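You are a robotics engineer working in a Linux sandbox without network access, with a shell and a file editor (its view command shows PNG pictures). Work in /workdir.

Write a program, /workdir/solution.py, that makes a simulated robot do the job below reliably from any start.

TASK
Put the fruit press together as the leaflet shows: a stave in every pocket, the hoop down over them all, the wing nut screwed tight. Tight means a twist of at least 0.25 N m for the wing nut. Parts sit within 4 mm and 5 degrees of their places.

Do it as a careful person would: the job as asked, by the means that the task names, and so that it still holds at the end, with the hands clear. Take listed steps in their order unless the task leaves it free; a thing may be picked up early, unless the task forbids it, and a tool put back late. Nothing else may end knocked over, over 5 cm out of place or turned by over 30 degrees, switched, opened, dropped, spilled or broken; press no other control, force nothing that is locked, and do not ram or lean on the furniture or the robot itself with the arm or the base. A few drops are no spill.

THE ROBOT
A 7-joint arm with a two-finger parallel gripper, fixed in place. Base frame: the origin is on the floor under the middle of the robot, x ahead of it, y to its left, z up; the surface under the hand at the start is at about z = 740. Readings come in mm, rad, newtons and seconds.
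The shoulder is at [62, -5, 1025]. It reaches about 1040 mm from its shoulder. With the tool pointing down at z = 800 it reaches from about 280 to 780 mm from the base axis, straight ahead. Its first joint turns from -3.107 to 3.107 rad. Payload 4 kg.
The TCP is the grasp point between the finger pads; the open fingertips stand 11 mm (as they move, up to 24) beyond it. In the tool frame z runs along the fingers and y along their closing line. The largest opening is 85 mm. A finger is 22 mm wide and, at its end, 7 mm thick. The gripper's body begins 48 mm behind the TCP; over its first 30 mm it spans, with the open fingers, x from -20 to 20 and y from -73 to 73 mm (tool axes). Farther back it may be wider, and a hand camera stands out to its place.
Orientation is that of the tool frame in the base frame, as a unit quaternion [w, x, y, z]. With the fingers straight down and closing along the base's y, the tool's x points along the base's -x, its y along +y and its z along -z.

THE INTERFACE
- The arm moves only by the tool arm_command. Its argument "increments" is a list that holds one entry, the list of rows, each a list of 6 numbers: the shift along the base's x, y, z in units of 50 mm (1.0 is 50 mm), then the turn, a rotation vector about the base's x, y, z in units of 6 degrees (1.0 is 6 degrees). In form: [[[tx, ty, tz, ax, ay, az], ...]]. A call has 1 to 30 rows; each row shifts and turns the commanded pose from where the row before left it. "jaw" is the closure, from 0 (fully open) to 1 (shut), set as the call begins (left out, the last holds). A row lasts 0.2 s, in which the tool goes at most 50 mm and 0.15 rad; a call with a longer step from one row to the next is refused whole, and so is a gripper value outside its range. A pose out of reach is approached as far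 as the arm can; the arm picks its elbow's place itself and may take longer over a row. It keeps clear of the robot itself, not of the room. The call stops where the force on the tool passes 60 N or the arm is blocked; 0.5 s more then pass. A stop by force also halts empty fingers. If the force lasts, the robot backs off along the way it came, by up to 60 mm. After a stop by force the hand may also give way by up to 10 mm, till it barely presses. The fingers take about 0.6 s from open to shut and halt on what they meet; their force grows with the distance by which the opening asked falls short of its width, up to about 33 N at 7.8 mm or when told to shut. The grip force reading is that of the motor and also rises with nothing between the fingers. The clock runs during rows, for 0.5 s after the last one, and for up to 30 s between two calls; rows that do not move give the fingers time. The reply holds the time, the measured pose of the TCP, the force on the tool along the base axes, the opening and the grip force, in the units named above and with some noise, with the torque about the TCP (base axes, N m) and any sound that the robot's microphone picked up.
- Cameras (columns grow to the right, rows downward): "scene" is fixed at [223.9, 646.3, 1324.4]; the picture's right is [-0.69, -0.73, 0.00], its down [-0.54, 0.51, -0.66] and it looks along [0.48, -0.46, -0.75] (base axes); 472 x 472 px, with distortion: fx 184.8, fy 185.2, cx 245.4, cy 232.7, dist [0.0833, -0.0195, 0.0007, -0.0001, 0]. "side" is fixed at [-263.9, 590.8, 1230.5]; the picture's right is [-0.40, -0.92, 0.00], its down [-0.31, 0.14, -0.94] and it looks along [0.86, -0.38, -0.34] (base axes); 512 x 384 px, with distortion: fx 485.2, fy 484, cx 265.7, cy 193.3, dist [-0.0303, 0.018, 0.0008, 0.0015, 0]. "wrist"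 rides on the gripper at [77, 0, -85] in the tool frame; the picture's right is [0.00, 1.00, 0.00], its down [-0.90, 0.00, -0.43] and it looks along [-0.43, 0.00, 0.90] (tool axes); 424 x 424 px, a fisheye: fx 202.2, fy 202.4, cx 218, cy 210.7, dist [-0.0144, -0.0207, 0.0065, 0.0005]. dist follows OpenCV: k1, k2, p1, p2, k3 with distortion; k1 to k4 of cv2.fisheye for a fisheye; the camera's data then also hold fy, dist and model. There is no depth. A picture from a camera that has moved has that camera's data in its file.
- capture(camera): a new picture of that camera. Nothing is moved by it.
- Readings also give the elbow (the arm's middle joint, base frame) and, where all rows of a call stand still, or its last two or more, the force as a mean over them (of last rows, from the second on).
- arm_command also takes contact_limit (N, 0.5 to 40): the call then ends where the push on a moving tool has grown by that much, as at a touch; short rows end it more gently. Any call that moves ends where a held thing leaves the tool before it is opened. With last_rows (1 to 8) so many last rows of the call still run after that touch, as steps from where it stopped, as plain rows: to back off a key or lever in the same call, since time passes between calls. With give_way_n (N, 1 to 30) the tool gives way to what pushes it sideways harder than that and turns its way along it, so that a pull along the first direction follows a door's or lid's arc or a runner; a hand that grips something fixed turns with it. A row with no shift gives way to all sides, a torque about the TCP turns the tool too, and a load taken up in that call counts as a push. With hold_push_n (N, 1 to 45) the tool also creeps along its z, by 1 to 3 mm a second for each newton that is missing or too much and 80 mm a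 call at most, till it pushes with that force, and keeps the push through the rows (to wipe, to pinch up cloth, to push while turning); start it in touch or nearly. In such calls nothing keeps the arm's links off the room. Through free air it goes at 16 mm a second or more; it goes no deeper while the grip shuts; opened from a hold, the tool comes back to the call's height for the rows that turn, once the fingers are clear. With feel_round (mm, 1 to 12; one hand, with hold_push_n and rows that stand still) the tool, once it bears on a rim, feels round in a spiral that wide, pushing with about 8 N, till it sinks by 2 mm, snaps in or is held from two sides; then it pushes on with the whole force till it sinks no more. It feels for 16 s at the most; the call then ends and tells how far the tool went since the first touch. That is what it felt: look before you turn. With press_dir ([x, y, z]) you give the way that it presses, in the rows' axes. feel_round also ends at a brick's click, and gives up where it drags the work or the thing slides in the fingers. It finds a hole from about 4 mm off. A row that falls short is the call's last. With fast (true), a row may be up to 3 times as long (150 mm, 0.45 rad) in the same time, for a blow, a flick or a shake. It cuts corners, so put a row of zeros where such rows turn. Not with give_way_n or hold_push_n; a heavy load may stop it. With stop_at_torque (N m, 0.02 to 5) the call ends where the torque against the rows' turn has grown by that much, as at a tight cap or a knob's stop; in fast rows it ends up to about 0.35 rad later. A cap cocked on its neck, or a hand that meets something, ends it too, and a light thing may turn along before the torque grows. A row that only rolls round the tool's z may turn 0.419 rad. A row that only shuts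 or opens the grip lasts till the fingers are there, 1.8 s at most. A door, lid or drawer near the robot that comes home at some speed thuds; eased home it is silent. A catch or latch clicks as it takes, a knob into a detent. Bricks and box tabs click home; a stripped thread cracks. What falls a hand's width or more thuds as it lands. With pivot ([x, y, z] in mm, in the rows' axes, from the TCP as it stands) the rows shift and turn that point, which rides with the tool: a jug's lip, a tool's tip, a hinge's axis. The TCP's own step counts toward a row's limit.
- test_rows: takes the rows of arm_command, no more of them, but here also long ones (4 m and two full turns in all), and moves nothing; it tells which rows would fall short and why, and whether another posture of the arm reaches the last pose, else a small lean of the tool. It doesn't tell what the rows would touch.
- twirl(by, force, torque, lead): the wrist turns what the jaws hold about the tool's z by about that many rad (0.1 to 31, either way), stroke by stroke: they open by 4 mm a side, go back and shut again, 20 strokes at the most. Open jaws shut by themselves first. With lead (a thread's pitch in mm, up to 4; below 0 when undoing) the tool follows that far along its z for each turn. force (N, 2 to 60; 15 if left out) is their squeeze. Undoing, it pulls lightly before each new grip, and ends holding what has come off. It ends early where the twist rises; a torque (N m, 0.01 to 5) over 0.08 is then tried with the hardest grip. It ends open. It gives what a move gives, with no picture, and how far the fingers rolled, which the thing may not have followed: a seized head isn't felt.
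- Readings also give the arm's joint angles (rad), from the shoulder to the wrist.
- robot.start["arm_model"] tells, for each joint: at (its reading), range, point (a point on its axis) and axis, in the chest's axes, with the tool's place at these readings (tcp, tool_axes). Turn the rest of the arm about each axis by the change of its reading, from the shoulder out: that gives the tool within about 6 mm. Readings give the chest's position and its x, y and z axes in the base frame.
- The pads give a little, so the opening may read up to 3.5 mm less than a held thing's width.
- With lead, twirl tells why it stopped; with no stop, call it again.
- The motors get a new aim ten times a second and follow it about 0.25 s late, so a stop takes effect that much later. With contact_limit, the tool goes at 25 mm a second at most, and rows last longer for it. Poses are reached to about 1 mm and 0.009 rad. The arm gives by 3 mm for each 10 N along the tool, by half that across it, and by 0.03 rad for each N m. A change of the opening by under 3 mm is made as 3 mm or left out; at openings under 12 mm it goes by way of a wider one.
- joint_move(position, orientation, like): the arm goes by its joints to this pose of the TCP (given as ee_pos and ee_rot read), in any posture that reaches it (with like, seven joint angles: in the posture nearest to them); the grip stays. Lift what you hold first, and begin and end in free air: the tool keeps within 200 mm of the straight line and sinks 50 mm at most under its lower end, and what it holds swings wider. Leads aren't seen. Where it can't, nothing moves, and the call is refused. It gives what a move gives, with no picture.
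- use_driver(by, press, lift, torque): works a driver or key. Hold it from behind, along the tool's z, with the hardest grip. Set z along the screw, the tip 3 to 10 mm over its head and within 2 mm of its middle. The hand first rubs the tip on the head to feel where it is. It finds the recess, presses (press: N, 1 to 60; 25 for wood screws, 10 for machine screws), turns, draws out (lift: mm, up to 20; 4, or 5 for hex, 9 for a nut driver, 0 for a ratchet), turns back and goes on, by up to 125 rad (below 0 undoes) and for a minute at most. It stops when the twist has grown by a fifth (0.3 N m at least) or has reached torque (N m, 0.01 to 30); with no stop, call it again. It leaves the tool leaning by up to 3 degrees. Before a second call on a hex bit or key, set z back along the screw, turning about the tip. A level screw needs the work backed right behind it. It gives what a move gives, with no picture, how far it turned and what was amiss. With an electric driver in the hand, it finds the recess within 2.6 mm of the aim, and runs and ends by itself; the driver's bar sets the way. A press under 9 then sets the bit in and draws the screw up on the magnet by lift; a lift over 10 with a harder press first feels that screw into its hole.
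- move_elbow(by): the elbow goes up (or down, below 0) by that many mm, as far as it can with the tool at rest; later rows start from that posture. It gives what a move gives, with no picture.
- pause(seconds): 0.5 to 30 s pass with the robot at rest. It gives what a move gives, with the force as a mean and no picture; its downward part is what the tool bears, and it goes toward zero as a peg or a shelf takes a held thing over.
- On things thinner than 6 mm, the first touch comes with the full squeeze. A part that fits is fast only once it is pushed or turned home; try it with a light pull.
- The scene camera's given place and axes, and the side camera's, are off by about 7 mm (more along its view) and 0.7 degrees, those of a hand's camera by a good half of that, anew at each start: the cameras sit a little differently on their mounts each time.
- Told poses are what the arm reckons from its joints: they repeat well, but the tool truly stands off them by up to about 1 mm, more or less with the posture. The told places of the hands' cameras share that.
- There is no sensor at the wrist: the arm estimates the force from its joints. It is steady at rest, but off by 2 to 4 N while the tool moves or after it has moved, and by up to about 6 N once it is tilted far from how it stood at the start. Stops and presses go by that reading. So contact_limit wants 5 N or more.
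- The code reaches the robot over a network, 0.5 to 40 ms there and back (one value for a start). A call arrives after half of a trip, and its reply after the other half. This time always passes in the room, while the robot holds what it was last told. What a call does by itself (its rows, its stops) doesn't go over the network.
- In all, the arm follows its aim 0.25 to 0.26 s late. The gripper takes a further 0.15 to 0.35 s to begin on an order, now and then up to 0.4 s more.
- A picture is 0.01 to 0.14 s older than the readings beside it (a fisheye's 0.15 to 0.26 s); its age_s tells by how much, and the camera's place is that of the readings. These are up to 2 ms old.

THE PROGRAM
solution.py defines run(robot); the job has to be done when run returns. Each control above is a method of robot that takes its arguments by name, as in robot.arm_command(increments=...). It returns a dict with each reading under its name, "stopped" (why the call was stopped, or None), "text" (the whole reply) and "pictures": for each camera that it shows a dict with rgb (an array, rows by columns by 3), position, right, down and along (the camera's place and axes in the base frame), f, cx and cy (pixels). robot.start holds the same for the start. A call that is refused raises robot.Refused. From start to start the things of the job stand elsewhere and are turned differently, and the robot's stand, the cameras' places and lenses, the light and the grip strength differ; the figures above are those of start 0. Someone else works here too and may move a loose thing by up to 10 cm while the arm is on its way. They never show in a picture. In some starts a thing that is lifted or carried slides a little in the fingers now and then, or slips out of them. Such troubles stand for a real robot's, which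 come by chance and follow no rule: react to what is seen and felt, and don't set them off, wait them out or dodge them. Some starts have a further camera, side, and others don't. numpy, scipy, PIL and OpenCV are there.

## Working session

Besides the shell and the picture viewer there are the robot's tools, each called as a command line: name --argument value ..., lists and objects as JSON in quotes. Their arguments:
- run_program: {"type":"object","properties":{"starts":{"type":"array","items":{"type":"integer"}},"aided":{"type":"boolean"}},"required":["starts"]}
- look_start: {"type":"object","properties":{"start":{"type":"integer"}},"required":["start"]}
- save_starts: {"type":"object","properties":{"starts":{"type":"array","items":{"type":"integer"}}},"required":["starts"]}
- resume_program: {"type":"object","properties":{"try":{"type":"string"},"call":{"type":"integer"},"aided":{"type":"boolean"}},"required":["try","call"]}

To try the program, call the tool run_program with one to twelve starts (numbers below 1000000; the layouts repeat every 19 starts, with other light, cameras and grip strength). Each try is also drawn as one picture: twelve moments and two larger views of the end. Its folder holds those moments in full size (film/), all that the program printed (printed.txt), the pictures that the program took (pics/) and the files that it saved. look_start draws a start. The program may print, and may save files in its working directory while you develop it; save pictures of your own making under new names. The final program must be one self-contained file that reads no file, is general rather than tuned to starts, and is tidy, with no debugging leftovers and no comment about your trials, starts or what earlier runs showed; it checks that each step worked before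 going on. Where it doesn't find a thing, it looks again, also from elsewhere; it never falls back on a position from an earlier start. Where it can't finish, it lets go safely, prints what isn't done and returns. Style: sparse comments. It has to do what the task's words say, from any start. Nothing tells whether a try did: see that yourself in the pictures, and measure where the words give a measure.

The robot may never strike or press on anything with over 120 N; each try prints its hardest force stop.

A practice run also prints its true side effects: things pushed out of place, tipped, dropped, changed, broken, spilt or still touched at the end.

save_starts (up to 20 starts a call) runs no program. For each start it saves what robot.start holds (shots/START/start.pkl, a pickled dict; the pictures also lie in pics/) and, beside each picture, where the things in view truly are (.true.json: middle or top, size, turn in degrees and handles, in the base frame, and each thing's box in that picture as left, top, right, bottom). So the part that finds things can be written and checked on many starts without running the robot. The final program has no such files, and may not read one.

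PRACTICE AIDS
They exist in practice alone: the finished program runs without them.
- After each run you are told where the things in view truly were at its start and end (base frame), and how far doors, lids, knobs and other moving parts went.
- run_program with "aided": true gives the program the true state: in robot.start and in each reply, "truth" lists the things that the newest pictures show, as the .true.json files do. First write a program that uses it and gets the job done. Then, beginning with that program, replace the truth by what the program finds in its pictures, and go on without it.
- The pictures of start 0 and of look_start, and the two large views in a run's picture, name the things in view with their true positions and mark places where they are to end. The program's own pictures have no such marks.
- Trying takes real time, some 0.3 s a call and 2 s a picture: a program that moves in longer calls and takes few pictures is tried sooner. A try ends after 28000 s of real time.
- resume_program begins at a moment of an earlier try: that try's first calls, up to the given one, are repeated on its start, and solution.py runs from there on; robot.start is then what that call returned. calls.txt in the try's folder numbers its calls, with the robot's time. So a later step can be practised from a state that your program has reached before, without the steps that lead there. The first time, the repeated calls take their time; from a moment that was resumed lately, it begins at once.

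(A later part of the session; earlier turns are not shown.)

run_program --starts '[200,201,202,203,204,205,206,207,208,209,210,211]'

```text
start 200: the program ran to its end; ended at 1067 s after 493 calls; force stops 0; side effects: none; picture: runs/027_start200/film.png
truly, at the start (base frame, mm): oak stave middle [286.0, 580.0, 800.0], turned -60.0 degrees; oak stave middle [308.0, 542.0, 800.0], turned -60.0 degrees; oak stave middle [330.0, 504.0, 800.0], turned -60.0 degrees; oak stave middle [353.0, 466.0, 800.0], turned -60.0 degrees; oak stave middle [375.0, 428.0, 800.0], turned -60.0 degrees; oak stave middle [338.0, 610.0, 800.0], turned -60.0 degrees; oak stave middle [360.0, 572.0, 800.0], turned -60.0 degrees; oak stave middle [382.0, 534.0, 800.0], turned -60.0 degrees; oak stave middle [404.0, 496.0, 800.0], turned -60.0 degrees; oak stave middle [427.0, 458.0, 800.0], turned -60.0 degrees; strainer disc middle [640.0, 206.0, 748.0], turned 54.0 degrees; press plate middle [800.0, 45.0, 757.0], turned -113.0 degrees; spacer block middle [461.0, 309.0, 768.0], turned 148.0 degrees; thrust washer middle [539.0, 435.0, 745.0], turned 46.0 degrees; top hoop middle [922.0, 211.0, 748.0], turned -163.0 degrees; wing nut middle [481.0, 603.0, 753.0], turned 33.0 degrees
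truly, at the end (base frame, mm): oak stave middle [592.0, 404.0, 823.0], turned 9.0 degrees; oak stave middle [560.0, 387.0, 823.0], turned -135.0 degrees; oak stave middle [544.0, 356.0, 823.0], turned -99.0 degrees; oak stave middle [575.0, 295.0, 823.0], turned -27.0 degrees; oak stave middle [549.0, 320.0, 823.0], turned -63.0 degrees; oak stave middle [653.0, 373.0, 822.0], turned -63.0 degrees; oak stave middle [627.0, 398.0, 823.0], turned 153.0 degrees; oak stave middle [658.0, 338.0, 823.0], turned -99.0 degrees; oak stave middle [641.0, 306.0, 823.0], turned 45.0 degrees; oak stave middle [610.0, 289.0, 823.0], turned -171.0 degrees; strainer disc middle [601.0, 346.0, 800.0], turned 82.0 degrees; press plate middle [601.0, 347.0, 825.0], turned -69.0 degrees; spacer block middle [601.0, 346.0, 870.0], turned 133.0 degrees; thrust washer middle [601.0, 346.0, 903.0], turned 55.0 degrees; top hoop middle [602.0, 346.0, 870.0], turned -105.0 degrees; wing nut middle [601.0, 347.0, 921.0], turned 18.0 degrees
strainer: the strainer is not where it was
The press is put together and the wing nut is tight.

start 201: the program ran to its end; ended at 1052 s after 498 calls; force stops 0; side effects: none; picture: runs/027_start201/film.png
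truly, at the start (base frame, mm): oak stave middle [395.0, 525.0, 800.0], turned -51.0 degrees; oak stave middle [422.0, 490.0, 800.0], turned -51.0 degrees; oak stave middle [450.0, 456.0, 800.0], turned -51.0 degrees; oak stave middle [478.0, 422.0, 800.0], turned -51.0 degrees; oak stave middle [506.0, 388.0, 800.0], turned -51.0 degrees; oak stave middle [441.0, 562.0, 800.0], turned -51.0 degrees; oak stave middle [469.0, 528.0, 800.0], turned -51.0 degrees; oak stave middle [497.0, 494.0, 800.0], turned -51.0 degrees; oak stave middle [525.0, 460.0, 800.0], turned -51.0 degrees; oak stave middle [552.0, 426.0, 800.0], turned -51.0 degrees; strainer disc middle [359.0, 185.0, 748.0], turned -61.0 degrees; press plate middle [654.0, 82.0, 757.0], turned 106.0 degrees; spacer block middle [723.0, 177.0, 768.0], turned -32.0 degrees; thrust washer middle [737.0, -87.0, 745.0], turned -74.0 degrees; top hoop middle [876.0, 9.0, 748.0], turned 161.0 degrees; wing nut middle [386.0, 383.0, 753.0], turned 148.0 degrees
truly, at the end (base frame, mm): oak stave middle [575.0, 184.0, 823.0], turned 9.0 degrees; oak stave middle [524.0, 281.0, 823.0], turned -135.0 degrees; oak stave middle [540.0, 189.0, 823.0], turned -27.0 degrees; oak stave middle [508.0, 250.0, 823.0], turned -99.0 degrees; oak stave middle [514.0, 215.0, 823.0], turned -63.0 degrees; oak stave middle [617.0, 266.0, 823.0], turned -63.0 degrees; oak stave middle [623.0, 231.0, 823.0], turned -99.0 degrees; oak stave middle [592.0, 292.0, 823.0], turned -27.0 degrees; oak stave middle [607.0, 200.0, 823.0], turned 45.0 degrees; oak stave middle [557.0, 298.0, 823.0], turned -171.0 degrees; strainer disc middle [566.0, 241.0, 800.0], turned 16.0 degrees; press plate middle [565.0, 240.0, 825.0], turned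 115.0 degrees; spacer block middle [566.0, 241.0, 870.0], turned -47.0 degrees; thrust washer middle [566.0, 241.0, 903.0], turned -54.0 degrees; top hoop middle [566.0, 242.0, 870.0], turned -105.0 degrees; wing nut middle [566.0, 241.0, 921.0], turned 126.0 degrees
The press is put together and the wing nut is tight.

start 202: the program ran to its end; ended at 988 s after 457 calls; force stops 0; side effects: none; picture: runs/027_start202/film.png
truly, at the start (base frame, mm): oak stave middle [297.0, 528.0, 800.0], turned -31.0 degrees; oak stave middle [335.0, 505.0, 800.0], turned -31.0 degrees; oak stave middle [372.0, 482.0, 800.0], turned -31.0 degrees; oak stave middle [410.0, 459.0, 800.0], turned -31.0 degrees; oak stave middle [447.0, 436.0, 800.0], turned -31.0 degrees; oak stave middle [328.0, 579.0, 800.0], turned -31.0 degrees; oak stave middle [366.0, 556.0, 800.0], turned -31.0 degrees; oak stave middle [403.0, 533.0, 800.0], turned -31.0 degrees; oak stave middle [441.0, 511.0, 800.0], turned -31.0 degrees; oak stave middle [479.0, 488.0, 800.0], turned -31.0 degrees; strainer disc middle [580.0, 153.0, 748.0], turned 147.0 degrees; press plate middle [714.0, 21.0, 757.0], turned -116.0 degrees; spacer block middle [504.0, 53.0, 768.0], turned 116.0 degrees; thrust washer middle [448.0, 291.0, 745.0], turned -1.0 degrees; top hoop middle [904.0, 118.0, 748.0], turned -24.0 degrees; wing nut middle [303.0, 344.0, 753.0], turned 81.0 degrees
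truly, at the end (base frame, mm): oak stave middle [574.0, 254.0, 823.0], turned -171.0 degrees; oak stave middle [514.0, 285.0, 823.0], turned -63.0 degrees; oak stave middle [539.0, 260.0, 823.0], turned -27.0 degrees; oak stave middle [509.0, 321.0, 823.0], turned -99.0 degrees; oak stave middle [525.0, 353.0, 823.0], turned -135.0 degrees; oak stave middle [592.0, 363.0, 823.0], turned -27.0 degrees; oak stave middle [556.0, 369.0, 823.0], turned 9.0 degrees; oak stave middle [606.0, 270.0, 823.0], turned 45.0 degrees; oak stave middle [623.0, 302.0, 823.0], turned -99.0 degrees; oak stave middle [617.0, 337.0, 823.0], turned -63.0 degrees; strainer disc middle [565.0, 312.0, 800.0], turned 139.0 degrees; press plate middle [565.0, 310.0, 825.0], turned -84.0 degrees; spacer block middle [566.0, 312.0, 870.0], turned 113.0 degrees; thrust washer middle [566.0, 312.0, 903.0], turned -16.0 degrees; top hoop middle [566.0, 312.0, 870.0], turned 32.0 degrees; wing nut middle [566.0, 311.0, 921.0], turned 32.0 degrees
The press is put together and the wing nut is tight.

start 203: the program ran to its end; ended at 969 s after 451 calls; force stops 0; side effects: none; picture: runs/027_start203/film.png
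truly, at the start (base frame, mm): oak stave middle [537.0, 410.0, 800.0], turned -66.0 degrees; oak stave middle [555.0, 370.0, 800.0], turned -66.0 degrees; oak stave middle [572.0, 330.0, 800.0], turned -66.0 degrees; oak stave middle [590.0, 289.0, 800.0], turned -66.0 degrees; oak stave middle [608.0, 249.0, 800.0], turned -66.0 degrees; oak stave middle [592.0, 434.0, 800.0], turned -66.0 degrees; oak stave middle [610.0, 394.0, 800.0], turned -66.0 degrees; oak stave middle [627.0, 354.0, 800.0], turned -66.0 degrees; oak stave middle [645.0, 314.0, 800.0], turned -66.0 degrees; oak stave middle [663.0, 273.0, 800.0], turned -66.0 degrees; strainer disc middle [419.0, -157.0, 748.0], turned 12.0 degrees; press plate middle [412.0, -303.0, 757.0], turned -4.0 degrees; spacer block middle [683.0, -7.0, 768.0], turned -52.0 degrees; thrust washer middle [350.0, 107.0, 745.0], turned -167.0 degrees; top hoop middle [596.0, -188.0, 748.0], turned 4.0 degrees; wing nut middle [409.0, 201.0, 753.0], turned 19.0 degrees
truly, at the end (base frame, mm): oak stave middle [570.0, 12.0, 823.0], turned -180.0 degrees; oak stave middle [536.0, 116.0, 823.0], turned -144.0 degrees; oak stave middle [536.0, 23.0, 823.0], turned -36.0 degrees; oak stave middle [515.0, 88.0, 823.0], turned -108.0 degrees; oak stave middle [515.0, 52.0, 823.0], turned -72.0 degrees; oak stave middle [625.0, 88.0, 823.0], turned -72.0 degrees; oak stave middle [625.0, 52.0, 823.0], turned -108.0 degrees; oak stave middle [604.0, 117.0, 823.0], turned -36.0 degrees; oak stave middle [604.0, 24.0, 823.0], turned 36.0 degrees; oak stave middle [570.0, 128.0, 823.0], turned 180.0 degrees; strainer disc middle [570.0, 69.0, 800.0], turned 7.0 degrees; press plate middle [570.0, 71.0, 825.0], turned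 -3.0 degrees; spacer block middle [570.0, 70.0, 870.0], turned -50.0 degrees; thrust washer middle [571.0, 70.0, 903.0], turned 179.0 degrees; top hoop middle [569.0, 72.0, 870.0], turned 41.0 degrees; wing nut middle [570.0, 70.0, 921.0], turned -15.0 degrees
The press is put together and the wing nut is tight.

start 204: the program ran to its end; ended at 1277 s after 573 calls; force stops 0; side effects: none; picture: runs/027_start204/film.png
truly, at the start (base frame, mm): oak stave middle [212.0, 635.0, 800.0], turned -36.0 degrees; oak stave middle [248.0, 609.0, 800.0], turned -36.0 degrees; oak stave middle [283.0, 583.0, 800.0], turned -36.0 degrees; oak stave middle [319.0, 557.0, 800.0], turned -36.0 degrees; oak stave middle [354.0, 531.0, 800.0], turned -36.0 degrees; oak stave middle [248.0, 683.0, 800.0], turned -36.0 degrees; oak stave middle [283.0, 657.0, 800.0], turned -36.0 degrees; oak stave middle [319.0, 631.0, 800.0], turned -36.0 degrees; oak stave middle [354.0, 605.0, 800.0], turned -36.0 degrees; oak stave middle [390.0, 579.0, 800.0], turned -36.0 degrees; strainer disc middle [437.0, 107.0, 748.0], turned -36.0 degrees; press plate middle [373.0, 256.0, 757.0], turned 168.0 degrees; spacer block middle [697.0, 181.0, 768.0], turned -123.0 degrees; thrust washer middle [567.0, 173.0, 745.0], turned -144.0 degrees; top hoop middle [557.0, -22.0, 748.0], turned -175.0 degrees; wing nut middle [248.0, 366.0, 753.0], turned -27.0 degrees
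truly, at the end (base frame, mm): oak stave middle [465.0, 341.0, 823.0], turned -135.0 degrees; oak stave middle [367.0, 391.0, 823.0], turned -99.0 degrees; oak stave middle [433.0, 324.0, 823.0], turned -171.0 degrees; oak stave middle [372.0, 356.0, 823.0], turned -63.0 degrees; oak stave middle [397.0, 330.0, 823.0], turned -27.0 degrees; oak stave middle [451.0, 433.0, 823.0], turned -27.0 degrees; oak stave middle [476.0, 408.0, 823.0], turned -63.0 degrees; oak stave middle [415.0, 439.0, 823.0], turned 9.0 degrees; oak stave middle [481.0, 373.0, 823.0], turned -99.0 degrees; oak stave middle [383.0, 423.0, 823.0], turned -135.0 degrees; strainer disc middle [424.0, 382.0, 800.0], turned -75.0 degrees; press plate middle [424.0, 382.0, 825.0], turned -171.0 degrees; spacer block middle [424.0, 382.0, 870.0], turned -50.0 degrees; thrust washer middle [424.0, 382.0, 903.0], turned -111.0 degrees; top hoop middle [424.0, 383.0, 870.0], turned -142.0 degrees; wing nut middle [424.0, 382.0, 921.0], turned -88.0 degrees
hoop: the hoop did not come up
hoop: the hoop is not in the fingers
spacer: the spacer did not come up
spacer: the spacer did not come up
spacer: the spacer did not come up
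The press is put together and the wing nut is tight.

start 205: the program ran to its end; ended at 1104 s after 508 calls; force stops 0; side effects: none; picture: runs/027_start205/film.png
truly, at the start (base frame, mm): oak stave middle [389.0, -51.0, 800.0], turned -81.0 degrees; oak stave middle [396.0, -95.0, 800.0], turned -81.0 degrees; oak stave middle [403.0, -138.0, 800.0], turned -81.0 degrees; oak stave middle [411.0, -181.0, 800.0], turned -81.0 degrees; oak stave middle [418.0, -225.0, 800.0], turned -81.0 degrees; oak stave middle [449.0, -42.0, 800.0], turned -81.0 degrees; oak stave middle [456.0, -85.0, 800.0], turned -81.0 degrees; oak stave middle [463.0, -128.0, 800.0], turned -81.0 degrees; oak stave middle [470.0, -172.0, 800.0], turned -81.0 degrees; oak stave middle [477.0, -215.0, 800.0], turned -81.0 degrees; strainer disc middle [397.0, -681.0, 748.0], turned 1.0 degrees; press plate middle [430.0, -371.0, 757.0], turned 70.0 degrees; spacer block middle [639.0, -424.0, 768.0], turned 9.0 degrees; thrust washer middle [644.0, -170.0, 745.0], turned -26.0 degrees; top hoop middle [641.0, -573.0, 748.0], turned -58.0 degrees; wing nut middle [552.0, -46.0, 753.0], turned -126.0 degrees
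truly, at the end (base frame, mm): oak stave middle [514.0, -313.0, 823.0], turned -108.0 degrees; oak stave middle [535.0, -283.0, 823.0], turned -144.0 degrees; oak stave middle [515.0, -348.0, 823.0], turned -72.0 degrees; oak stave middle [535.0, -377.0, 823.0], turned -36.0 degrees; oak stave middle [570.0, -388.0, 823.0], turned 0.0 degrees; oak stave middle [570.0, -272.0, 823.0], turned 0.0 degrees; oak stave middle [604.0, -283.0, 823.0], turned 144.0 degrees; oak stave middle [625.0, -312.0, 823.0], turned -72.0 degrees; oak stave middle [604.0, -377.0, 823.0], turned -144.0 degrees; oak stave middle [625.0, -348.0, 823.0], turned -108.0 degrees; strainer disc middle [571.0, -330.0, 800.0], turned 71.0 degrees; press plate middle [570.0, -330.0, 825.0], turned 61.0 degrees; spacer block middle [570.0, -330.0, 870.0], turned -15.0 degrees; thrust washer middle [571.0, -331.0, 903.0], turned -36.0 degrees; top hoop middle [570.0, -330.0, 870.0], turned -22.0 degrees; wing nut middle [570.0, -330.0, 921.0], turned -169.0 degrees
strainer: the arm stopped: stopped in row 6: the held thing left the tool; the commanded pose is now the measured one
The press is put together and the wing nut is tight.

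start 206: the program ran to its end; ended at 1020 s after 480 calls; force stops 0; side effects: none; picture: runs/027_start206/film.png
truly, at the start (base frame, mm): oak stave middle [252.0, 474.0, 800.0], turned -50.0 degrees; oak stave middle [281.0, 440.0, 800.0], turned -50.0 degrees; oak stave middle [309.0, 407.0, 800.0], turned -50.0 degrees; oak stave middle [337.0, 373.0, 800.0], turned -50.0 degrees; oak stave middle [366.0, 339.0, 800.0], turned -50.0 degrees; oak stave middle [298.0, 512.0, 800.0], turned -50.0 degrees; oak stave middle [326.0, 479.0, 800.0], turned -50.0 degrees; oak stave middle [355.0, 445.0, 800.0], turned -50.0 degrees; oak stave middle [383.0, 411.0, 800.0], turned -50.0 degrees; oak stave middle [411.0, 378.0, 800.0], turned -50.0 degrees; strainer disc middle [446.0, 164.0, 748.0], turned 98.0 degrees; press plate middle [614.0, -76.0, 757.0], turned -60.0 degrees; spacer block middle [475.0, 432.0, 768.0], turned -16.0 degrees; top hoop middle [784.0, 18.0, 748.0], turned -12.0 degrees; wing nut middle [306.0, 295.0, 753.0], turned 146.0 degrees; stave holder middle [332.0, 426.0, 755.0], turned -50.0 degrees
truly, at the end (base frame, mm): oak stave middle [489.0, 317.0, 823.0], turned -135.0 degrees; oak stave middle [540.0, 219.0, 823.0], turned -171.0 degrees; oak stave middle [473.0, 285.0, 823.0], turned -99.0 degrees; oak stave middle [504.0, 224.0, 823.0], turned -27.0 degrees; oak stave middle [479.0, 250.0, 823.0], turned -63.0 degrees; oak stave middle [582.0, 303.0, 823.0], turned -63.0 degrees; oak stave middle [556.0, 328.0, 823.0], turned -27.0 degrees; oak stave middle [587.0, 267.0, 823.0], turned -99.0 degrees; oak stave middle [521.0, 333.0, 823.0], turned 9.0 degrees; oak stave middle [571.0, 235.0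, 823.0], turned 45.0 degrees; strainer disc middle [531.0, 276.0, 800.0], turned 139.0 degrees; press plate middle [531.0, 276.0, 825.0], turned -27.0 degrees; spacer block middle [530.0, 276.0, 870.0], turned -43.0 degrees; thrust washer middle [530.0, 277.0, 903.0], turned -54.0 degrees; top hoop middle [530.0, 277.0, 870.0], turned 33.0 degrees; wing nut middle [530.0, 276.0, 921.0], turned 63.0 degrees
washer: the washer did not come up
The press is put together and the wing nut is tight.

start 207: the program ran to its end; ended at 1102 s after 526 calls; force stops 0; side effects: none; picture: runs/027_start207/film.png
truly, at the start (base frame, mm): oak stave middle [379.0, 460.0, 800.0], turned -10.0 degrees; oak stave middle [422.0, 452.0, 800.0], turned -10.0 degrees; oak stave middle [465.0, 444.0, 800.0], turned -10.0 degrees; oak stave middle [509.0, 437.0, 800.0], turned -10.0 degrees; oak stave middle [552.0, 429.0, 800.0], turned -10.0 degrees; oak stave middle [389.0, 519.0, 800.0], turned -10.0 degrees; oak stave middle [432.0, 511.0, 800.0], turned -10.0 degrees; oak stave middle [476.0, 504.0, 800.0], turned -10.0 degrees; oak stave middle [519.0, 496.0, 800.0], turned -10.0 degrees; oak stave middle [562.0, 488.0, 800.0], turned -10.0 degrees; strainer disc middle [635.0, 99.0, 748.0], turned -117.0 degrees; press plate middle [758.0, 9.0, 757.0], turned -24.0 degrees; spacer block middle [524.0, 180.0, 768.0], turned -118.0 degrees; thrust washer middle [873.0, -75.0, 745.0], turned -3.0 degrees; top hoop middle [921.0, 89.0, 748.0], turned -152.0 degrees; wing nut middle [427.0, 296.0, 753.0], turned 142.0 degrees
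truly, at the end (base frame, mm): oak stave middle [585.0, 285.0, 823.0], turned -63.0 degrees; oak stave middle [610.0, 260.0, 823.0], turned -27.0 degrees; oak stave middle [579.0, 321.0, 823.0], turned -99.0 degrees; oak stave middle [595.0, 353.0, 823.0], turned 45.0 degrees; oak stave middle [693.0, 302.0, 823.0], turned 81.0 degrees; oak stave middle [645.0, 254.0, 823.0], turned 9.0 degrees; oak stave middle [677.0, 271.0, 823.0], turned 45.0 degrees; oak stave middle [627.0, 369.0, 823.0], turned -171.0 degrees; oak stave middle [662.0, 363.0, 823.0], turned -27.0 degrees; oak stave middle [688.0, 338.0, 823.0], turned 117.0 degrees; strainer disc middle [636.0, 311.0, 800.0], turned -110.0 degrees; press plate middle [637.0, 311.0, 825.0], turned 11.0 degrees; spacer block middle [636.0, 312.0, 870.0], turned -152.0 degrees; thrust washer middle [636.0, 312.0, 903.0], turned 41.0 degrees; top hoop middle [636.0, 313.0, 870.0], turned -97.0 degrees; wing nut middle [636.0, 311.0, 921.0], turned 125.0 degrees
press plate: the press plate did not come up
The press is put together and the wing nut is tight.

start 208: the program ran to its end; ended at 994 s after 467 calls; force stops 0; side effects: none; picture: runs/027_start208/film.png
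truly, at the start (base frame, mm): oak stave middle [533.0, 391.0, 800.0], turned -64.0 degrees; oak stave middle [553.0, 352.0, 800.0], turned -64.0 degrees; oak stave middle [572.0, 312.0, 800.0], turned -64.0 degrees; oak stave middle [591.0, 273.0, 800.0], turned -64.0 degrees; oak stave middle [611.0, 233.0, 800.0], turned -64.0 degrees; oak stave middle [587.0, 418.0, 800.0], turned -64.0 degrees; oak stave middle [606.0, 378.0, 800.0], turned -64.0 degrees; oak stave middle [626.0, 339.0, 800.0], turned -64.0 degrees; oak stave middle [645.0, 299.0, 800.0], turned -64.0 degrees; oak stave middle [665.0, 260.0, 800.0], turned -64.0 degrees; strainer disc middle [428.0, 9.0, 748.0], turned 5.0 degrees; press plate middle [575.0, -63.0, 757.0], turned -121.0 degrees; spacer block middle [710.0, 58.0, 768.0], turned -41.0 degrees; thrust washer middle [382.0, 212.0, 745.0], turned -46.0 degrees; top hoop middle [753.0, -250.0, 748.0], turned 89.0 degrees; wing nut middle [447.0, 430.0, 753.0], turned -73.0 degrees
truly, at the end (base frame, mm): oak stave middle [570.0, 12.0, 823.0], turned 180.0 degrees; oak stave middle [536.0, 117.0, 823.0], turned -144.0 degrees; oak stave middle [536.0, 23.0, 823.0], turned -36.0 degrees; oak stave middle [515.0, 52.0, 823.0], turned -72.0 degrees; oak stave middle [515.0, 87.0, 823.0], turned -108.0 degrees; oak stave middle [625.0, 88.0, 823.0], turned -72.0 degrees; oak stave middle [625.0, 52.0, 823.0], turned -108.0 degrees; oak stave middle [604.0, 116.0, 823.0], turned -36.0 degrees; oak stave middle [570.0, 128.0, 823.0], turned 180.0 degrees; oak stave middle [603.0, 23.0, 823.0], turned 36.0 degrees; strainer disc middle [570.0, 71.0, 800.0], turned 4.0 degrees; press plate middle [570.0, 69.0, 825.0], turned -121.0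 degrees; spacer block middle [569.0, 69.0, 870.0], turned -41.0 degrees; thrust washer middle [570.0, 70.0, 903.0], turned -82.0 degrees; top hoop middle [569.0, 69.0, 870.0], turned 162.0 degrees; wing nut middle [570.0, 70.0, 921.0], turned -157.0 degrees
The press is put together and the wing nut is tight.

start 209: the program ran to its end; ended at 1092 s after 506 calls; force stops 0; side effects: none; picture: runs/027_start209/film.png
truly, at the start (base frame, mm): oak stave middle [274.0, 397.0, 800.0], turned -37.0 degrees; oak stave middle [309.0, 370.0, 800.0], turned -37.0 degrees; oak stave middle [344.0, 344.0, 800.0], turned -37.0 degrees; oak stave middle [379.0, 318.0, 800.0], turned -37.0 degrees; oak stave middle [415.0, 291.0, 800.0], turned -37.0 degrees; oak stave middle [309.0, 445.0, 800.0], turned -37.0 degrees; oak stave middle [345.0, 418.0, 800.0], turned -37.0 degrees; oak stave middle [380.0, 392.0, 800.0], turned -37.0 degrees; oak stave middle [415.0, 366.0, 800.0], turned -37.0 degrees; oak stave middle [450.0, 339.0, 800.0], turned -37.0 degrees; strainer disc middle [464.0, 144.0, 748.0], turned 41.0 degrees; press plate middle [756.0, 0.0, 757.0], turned -144.0 degrees; spacer block middle [887.0, 217.0, 768.0], turned -61.0 degrees; thrust washer middle [575.0, 11.0, 745.0], turned 153.0 degrees; top hoop middle [979.0, 59.0, 748.0], turned -15.0 degrees; wing nut middle [675.0, 127.0, 753.0], turned -147.0 degrees
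truly, at the end (base frame, mm): oak stave middle [596.0, 282.0, 823.0], turned 45.0 degrees; oak stave middle [584.0, 215.0, 823.0], turned -63.0 degrees; oak stave middle [579.0, 250.0, 823.0], turned -99.0 degrees; oak stave middle [610.0, 189.0, 823.0], turned -27.0 degrees; oak stave middle [645.0, 183.0, 823.0], turned 9.0 degrees; oak stave middle [693.0, 231.0, 823.0], turned -99.0 degrees; oak stave middle [677.0, 200.0, 823.0], turned 45.0 degrees; oak stave middle [627.0, 298.0, 823.0], turned -171.0 degrees; oak stave middle [663.0, 292.0, 823.0], turned -27.0 degrees; oak stave middle [688.0, 267.0, 823.0], turned -63.0 degrees; strainer disc middle [636.0, 240.0, 800.0], turned -7.0 degrees; press plate middle [637.0, 240.0, 825.0], turned -123.0 degrees; spacer block middle [636.0, 241.0, 870.0], turned -77.0 degrees; thrust washer middle [636.0, 240.0, 903.0], turned -121.0 degrees; top hoop middle [636.0, 240.0, 870.0], turned -66.0 degrees; wing nut middle [636.0, 241.0, 921.0], turned -158.0 degrees
hoop: the arm stopped: stopped in row 5: the held thing left the tool; the commanded pose is now the measured one
washer: the arm stopped: stopped in row 5: the held thing left the tool; the commanded pose is now the measured one
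The press is put together and the wing nut is tight.

start 210: the program ran to its end; ended at 997 s after 454 calls; force stops 0; side effects: none; picture: runs/027_start210/film.png
truly, at the start (base frame, mm): oak stave middle [460.0, 499.0, 800.0], turned -72.0 degrees; oak stave middle [474.0, 457.0, 800.0], turned -72.0 degrees; oak stave middle [487.0, 415.0, 800.0], turned -72.0 degrees; oak stave middle [501.0, 373.0, 800.0], turned -72.0 degrees; oak stave middle [514.0, 331.0, 800.0], turned -72.0 degrees; oak stave middle [517.0, 517.0, 800.0], turned -72.0 degrees; oak stave middle [531.0, 475.0, 800.0], turned -72.0 degrees; oak stave middle [544.0, 433.0, 800.0], turned -72.0 degrees; oak stave middle [558.0, 392.0, 800.0], turned -72.0 degrees; oak stave middle [571.0, 350.0, 800.0], turned -72.0 degrees; strainer disc middle [581.0, -10.0, 748.0], turned 130.0 degrees; press plate middle [809.0, -50.0, 757.0], turned -42.0 degrees; spacer block middle [530.0, 97.0, 768.0], turned -172.0 degrees; thrust washer middle [766.0, 138.0, 745.0], turned 79.0 degrees; top hoop middle [1009.0, 99.0, 748.0], turned 120.0 degrees; wing nut middle [429.0, 279.0, 753.0], turned 134.0 degrees
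truly, at the end (base frame, mm): oak stave middle [677.0, 200.0, 823.0], turned 45.0 degrees; oak stave middle [595.0, 281.0, 823.0], turned -135.0 degrees; oak stave middle [610.0, 189.0, 823.0], turned -27.0 degrees; oak stave middle [579.0, 250.0, 823.0], turned -99.0 degrees; oak stave middle [585.0, 214.0, 823.0], turned -63.0 degrees; oak stave middle [688.0, 266.0, 823.0], turned -63.0 degrees; oak stave middle [693.0, 232.0, 823.0], turned -99.0 degrees; oak stave middle [662.0, 293.0, 823.0], turned -27.0 degrees; oak stave middle [627.0, 298.0, 823.0], turned -171.0 degrees; oak stave middle [645.0, 184.0, 823.0], turned 9.0 degrees; strainer disc middle [636.0, 241.0, 800.0], turned 127.0 degrees; press plate middle [636.0, 240.0, 825.0], turned 3.0 degrees; spacer block middle [636.0, 241.0, 870.0], turned 149.0 degrees; thrust washer middle [636.0, 241.0, 903.0], turned 89.0 degrees; top hoop middle [636.0, 240.0, 870.0], turned -177.0 degrees; wing nut middle [636.0, 241.0, 921.0], turned 53.0 degrees
The press is put together and the wing nut is tight.

start 211: the program ran to its end; ended at 630 s after 262 calls; force stops 0; side effects: none; picture: runs/027_start211/film.png
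truly, at the start (base frame, mm): oak stave middle [181.0, 512.0, 800.0], turned -65.0 degrees; oak stave middle [200.0, 472.0, 800.0], turned -65.0 degrees; oak stave middle [218.0, 433.0, 800.0], turned -65.0 degrees; oak stave middle [237.0, 393.0, 800.0], turned -65.0 degrees; oak stave middle [256.0, 353.0, 800.0], turned -65.0 degrees; oak stave middle [235.0, 538.0, 800.0], turned -65.0 degrees; oak stave middle [254.0, 498.0, 800.0], turned -65.0 degrees; oak stave middle [273.0, 458.0, 800.0], turned -65.0 degrees; oak stave middle [291.0, 418.0, 800.0], turned -65.0 degrees; oak stave middle [310.0, 379.0, 800.0], turned -65.0 degrees; strainer disc middle [522.0, 156.0, 748.0], turned -155.0 degrees; press plate middle [654.0, -94.0, 757.0], turned 18.0 degrees; spacer block middle [363.0, 280.0, 768.0], turned 106.0 degrees; thrust washer middle [646.0, 319.0, 745.0], turned -29.0 degrees; top hoop middle [822.0, 40.0, 748.0], turned 119.0 degrees; wing nut middle [345.0, 598.0, 753.0], turned 66.0 degrees
truly, at the end (base frame, mm): oak stave middle [231.0, 536.0, 801.0], turned -65.0 degrees; oak stave middle [200.0, 473.0, 800.0], turned -68.0 degrees; oak stave middle [218.0, 433.0, 800.0], turned -65.0 degrees; oak stave middle [237.0, 393.0, 800.0], turned -65.0 degrees; oak stave middle [256.0, 353.0, 800.0], turned -65.0 degrees; oak stave middle [546.0, 337.0, 823.0], turned -63.0 degrees; oak stave middle [521.0, 363.0, 823.0], turned -27.0 degrees; oak stave middle [273.0, 458.0, 800.0], turned -65.0 degrees; oak stave middle [291.0, 418.0, 800.0], turned -65.0 degrees; oak stave middle [310.0, 379.0, 800.0], turned -65.0 degrees; strainer disc middle [494.0, 312.0, 800.0], turned -151.0 degrees; press plate middle [495.0, 311.0, 825.0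], turned 63.0 degrees; spacer block middle [363.0, 280.0, 768.0], turned 106.0 degrees; thrust washer middle [646.0, 319.0, 745.0], turned -29.0 degrees; top hoop middle [822.0, 40.0, 748.0], turned 119.0 degrees; wing nut middle [345.0, 598.0, 753.0], turned 66.0 degrees
stave in pocket 4: the arm stopped: the held thing left the tool; the commanded pose is now the measured one
stave in pocket 4: the arm stopped: stopped in row 5: the force on the tool changed by as much as was asked; the commanded pose now lies on the row's line, as far along as the tool got
stave in pocket 4: the arm stopped: stopped in row 3: the force on the tool changed by as much as was asked; the commanded pose now lies on the row's line, as far along as the tool got
stave in pocket 4: the arm stopped: stopped in row 3: the force on the tool changed by as much as was asked; the commanded pose now lies on the row's line, as far along as the tool got
stave in pocket 4: the arm stopped: stopped in row 3: the force on the tool changed by as much as was asked; the commanded pose now lies on the row's line, as far along as the tool got
stave in pocket 4: the arm stopped: stopped in row 3: the force on the tool changed by as much as was asked; the commanded pose now lies on the row's line, as far along as the tool got
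stave in pocket 4: the arm stopped: stopped in row 3: the force on the tool changed by as much as was asked; the commanded pose now lies on the row's line, as far along as the tool got
stave in pocket 4: the arm stopped: stopped in row 3: the force on the tool changed by as much as was asked; the commanded pose now lies on the row's line, as far along as the tool got
stave in pocket 4: the arm stopped: stopped in row 3: the force on the tool changed by as much as was asked; the commanded pose now lies on the row's line, as far along as the tool got
stave in pocket 4: the arm stopped: stopped in row 3: the force on the tool changed by as much as was asked; the commanded pose now lies on the row's line, as far along as the tool got
Stopped: too many setbacks at the stave in pocket 4. Not done: stave in pocket 4, stave in pocket 7, stave in pocket 3, stave in pocket 8, stave in pocket 2, stave in pocket 9, stave in pocket 1, stave in pocket 10, hoop, spacer, washer, wing nut, tightening.
```

```bash
cd /workdir && ls && md5sum solution.py && ls runs | tail -15 && ls runs/027_start211 && cat runs/027_start211/printed.txt && wc -l src/*.py solution.py
```

```text
__pycache__
bak
build.sh
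cache
dev
final.py
n.sh
p.sh
par.sh
pics
r.sh
runs
shots
solution.py
src
start0
v
e775ea2eb0eff886944ec14a0b31166e  solution.py
026_start197
026_start198
026_start199
027_start200
027_start201
027_start202
027_start203
027_start204
027_start205
027_start206
027_start207
027_start208
027_start209
027_start210
027_start211
calls.txt
film
film.png
pics
printed.txt
solution.py
stave in pocket 4: the arm stopped: the held thing left the tool; the commanded pose is now the measured one
stave in pocket 4: the arm stopped: stopped in row 5: the force on the tool changed by as much as was asked; the commanded pose now lies on the row's line, as far along as the tool got
stave in pocket 4: the arm stopped: stopped in row 3: the force on the tool changed by as much as was asked; the commanded pose now lies on the row's line, as far along as the tool got
stave in pocket 4: the arm stopped: stopped in row 3: the force on the tool changed by as much as was asked; the commanded pose now lies on the row's line, as far along as the tool got
stave in pocket 4: the arm stopped: stopped in row 3: the force on the tool changed by as much as was asked; the commanded pose now lies on the row's line, as far along as the tool got
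stave in pocket 4: the arm stopped: stopped in row 3: the force on the tool changed by as much as was asked; the commanded pose now lies on the row's line, as far along as the tool got
stave in pocket 4: the arm stopped: stopped in row 3: the force on the tool changed by as much as was asked; the commanded pose now lies on the row's line, as far along as the tool got
stave in pocket 4: the arm stopped: stopped in row 3: the force on the tool changed by as much as was asked; the commanded pose now lies on the row's line, as far along as the tool got
stave in pocket 4: the arm stopped: stopped in row 3: the force on the tool changed by as much as was asked; the commanded pose now lies on the row's line, as far along as the tool got
stave in pocket 4: the arm stopped: stopped in row 3: the force on the tool changed by as much as was asked; the commanded pose now lies on the row's line, as far along as the tool got
Stopped: too many setbacks at the stave in pocket 4. Not done: stave in pocket 4, stave in pocket 7, stave in pocket 3, stave in pocket 8, stave in pocket 2, stave in pocket 9, stave in pocket 1, stave in pocket 10, hoop, spacer, washer, wing nut, tightening.
   114 src/a_basics.py
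   181 src/b_solids.py
   140 src/c_arm.py
   158 src/d_view.py
   119 src/e_base.py
   270 src/f_parts.py
   218 src/g_cell.py
   561 src/h_job.py
  1738 solution.py
  3499 total
```

```bash
cd /workdir && cat runs/027_start211/calls.txt | cut -c1-220 | head -220
```

```text
1 5.8 s joint_move
2 6.9 s arm_command
3 6.9 s capture
4 12.8 s joint_move
5 13.9 s arm_command
6 13.9 s capture
7 22.3 s joint_move
8 23.4 s arm_command
9 23.4 s capture
10 27.8 s joint_move
11 28.9 s arm_command
12 28.9 s capture
13 38.0 s joint_move
14 39.1 s arm_command
15 39.1 s capture
16 46.3 s joint_move
17 47.4 s arm_command
18 47.5 s capture
19 48.5 s arm_command
20 62.2 s joint_move
21 63.5 s arm_command
22 63.5 s capture
23 64.6 s arm_command
24 68.4 s joint_move
25 71.5 s arm_command
26 71.5 s capture
27 103.2 s arm_command
28 104.4 s arm_command
29 109.7 s joint_move
30 117.8 s arm_command
31 117.8 s capture
32 118.6 s arm_command
33 121.5 s arm_command
34 122.6 s arm_command
35 123.5 s arm_command
36 124.4 s arm_command
37 126.2 s arm_command
38 127.8 s joint_move
39 129.1 s arm_command
40 129.2 s capture
41 130.3 s arm_command
42 131.5 s arm_command
43 135.6 s arm_command
44 140.9 s arm_command
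45 143.3 s arm_command
46 144.6 s arm_command
47 147.6 s arm_command
48 147.6 s capture
49 150.4 s joint_move
50 151.5 s arm_command
51 151.5 s capture
52 154.0 s joint_move
53 155.1 s arm_command
54 155.1 s capture
55 159.4 s joint_move
56 160.5 s arm_command
57 160.5 s capture
58 162.1 s arm_command
59 163.5 s arm_command
60 168.1 s joint_move
61 175.8 s arm_command
62 175.8 s capture
63 176.6 s arm_command
64 179.5 s arm_command
65 181.3 s arm_command
66 182.2 s arm_command
67 183.2 s arm_command
68 185.0 s arm_command
69 187.6 s joint_move
70 188.7 s arm_command
71 188.7 s capture
72 189.9 s arm_command
73 191.0 s arm_command
74 195.1 s arm_command
75 199.8 s arm_command
76 202.3 s arm_command
77 203.6 s arm_command
78 206.4 s arm_command
79 206.4 s capture
80 209.2 s arm_command
81 213.6 s joint_move
82 214.7 s arm_command
83 214.7 s capture
84 215.4 s arm_command
85 218.4 s arm_command
86 219.7 s arm_command
87 220.6 s arm_command
88 221.5 s arm_command
89 222.7 s arm_command
90 225.4 s joint_move
91 229.5 s arm_command
92 230.7 s arm_command
93 231.8 s arm_command
94 235.9 s arm_command
95 236.8 s arm_command
96 239.4 s arm_command
97 240.5 s arm_command
98 242.2 s arm_command
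99 242.2 s capture
100 243.2 s arm_command
101 245.8 s joint_move
102 246.9 s arm_command
103 246.9 s capture
104 247.7 s arm_command
105 250.6 s arm_command
106 251.9 s arm_command
107 252.8 s arm_command
108 253.7 s arm_command
109 255.3 s arm_command
110 259.4 s joint_move
111 265.2 s arm_command
112 266.3 s arm_command
113 267.5 s arm_command
114 271.6 s arm_command
115 272.5 s arm_command
116 275.2 s arm_command
117 276.5 s arm_command
118 278.2 s arm_command
119 278.2 s capture
120 279.3 s arm_command
121 285.3 s joint_move
122 286.4 s arm_command
123 286.5 s capture
124 287.2 s arm_command
125 290.1 s arm_command
126 291.4 s arm_command
127 292.4 s arm_command
128 293.3 s arm_command
129 294.9 s arm_command
130 297.2 s joint_move
131 298.1 s arm_command
132 299.4 s arm_command
133 301.1 s joint_move
134 302.2 s arm_command
135 302.2 s capture
136 306.1 s joint_move
137 307.2 s arm_command
138 307.2 s capture
139 310.0 s joint_move
140 311.1 s arm_command
141 311.2 s capture
142 312.4 s arm_command
143 315.6 s joint_move
144 316.7 s arm_command
145 316.7 s capture
146 319.0 s joint_move
147 320.1 s arm_command
148 320.2 s capture
149 326.4 s joint_move
150 327.6 s arm_command
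151 327.6 s capture
152 333.1 s joint_move
153 334.2 s arm_command
154 334.2 s capture
155 336.7 s joint_move
156 337.8 s arm_command
157 337.8 s capture
158 342.4 s joint_move
159 343.6 s arm_command
160 343.6 s capture
161 374.9 s arm_command
162 378.7 s joint_move
163 379.9 s arm_command
164 383.6 s arm_command
165 386.5 s arm_command
166 388.6 s arm_command
167 391.1 s joint_move
168 392.2 s arm_command
169 392.2 s capture
170 394.5 s joint_move
171 395.6 s arm_command
172 395.6 s capture
173 400.9 s joint_move
174 402.0 s arm_command
175 402.0 s capture
176 407.6 s joint_move
177 408.7 s arm_command
178 408.7 s capture
179 410.7 s joint_move
180 411.9 s arm_command
181 411.9 s capture
182 414.9 s joint_move
183 416.0 s arm_command
184 416.0 s capture
185 446.8 s arm_command
186 455.3 s joint_move
187 459.4 s arm_command
188 463.2 s arm_command
189 467.5 s arm_command
190 469.7 s arm_command
191 472.3 s joint_move
192 473.4 s arm_command
193 473.4 s capture
194 485.9 s joint_move
195 487.0 s arm_command
196 487.1 s capture
197 492.3 s joint_move
198 493.4 s arm_command
199 493.4 s capture
200 499.2 s joint_move
201 500.3 s arm_command
202 500.3 s capture
203 502.7 s joint_move
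204 503.8 s arm_command
205 503.8 s capture
206 507.1 s joint_move
207 508.3 s arm_command
208 508.3 s capture
209 538.0 s arm_command
210 543.9 s joint_move
211 545.0 s arm_command
212 545.0 s capture
213 545.8 s arm_command
214 548.9 s arm_command
215 550.2 s arm_command
216 551.1 s arm_command
217 552.1 s arm_command
218 553.7 s arm_command
219 560.9 s arm_command
220 564.7 s arm_command
```

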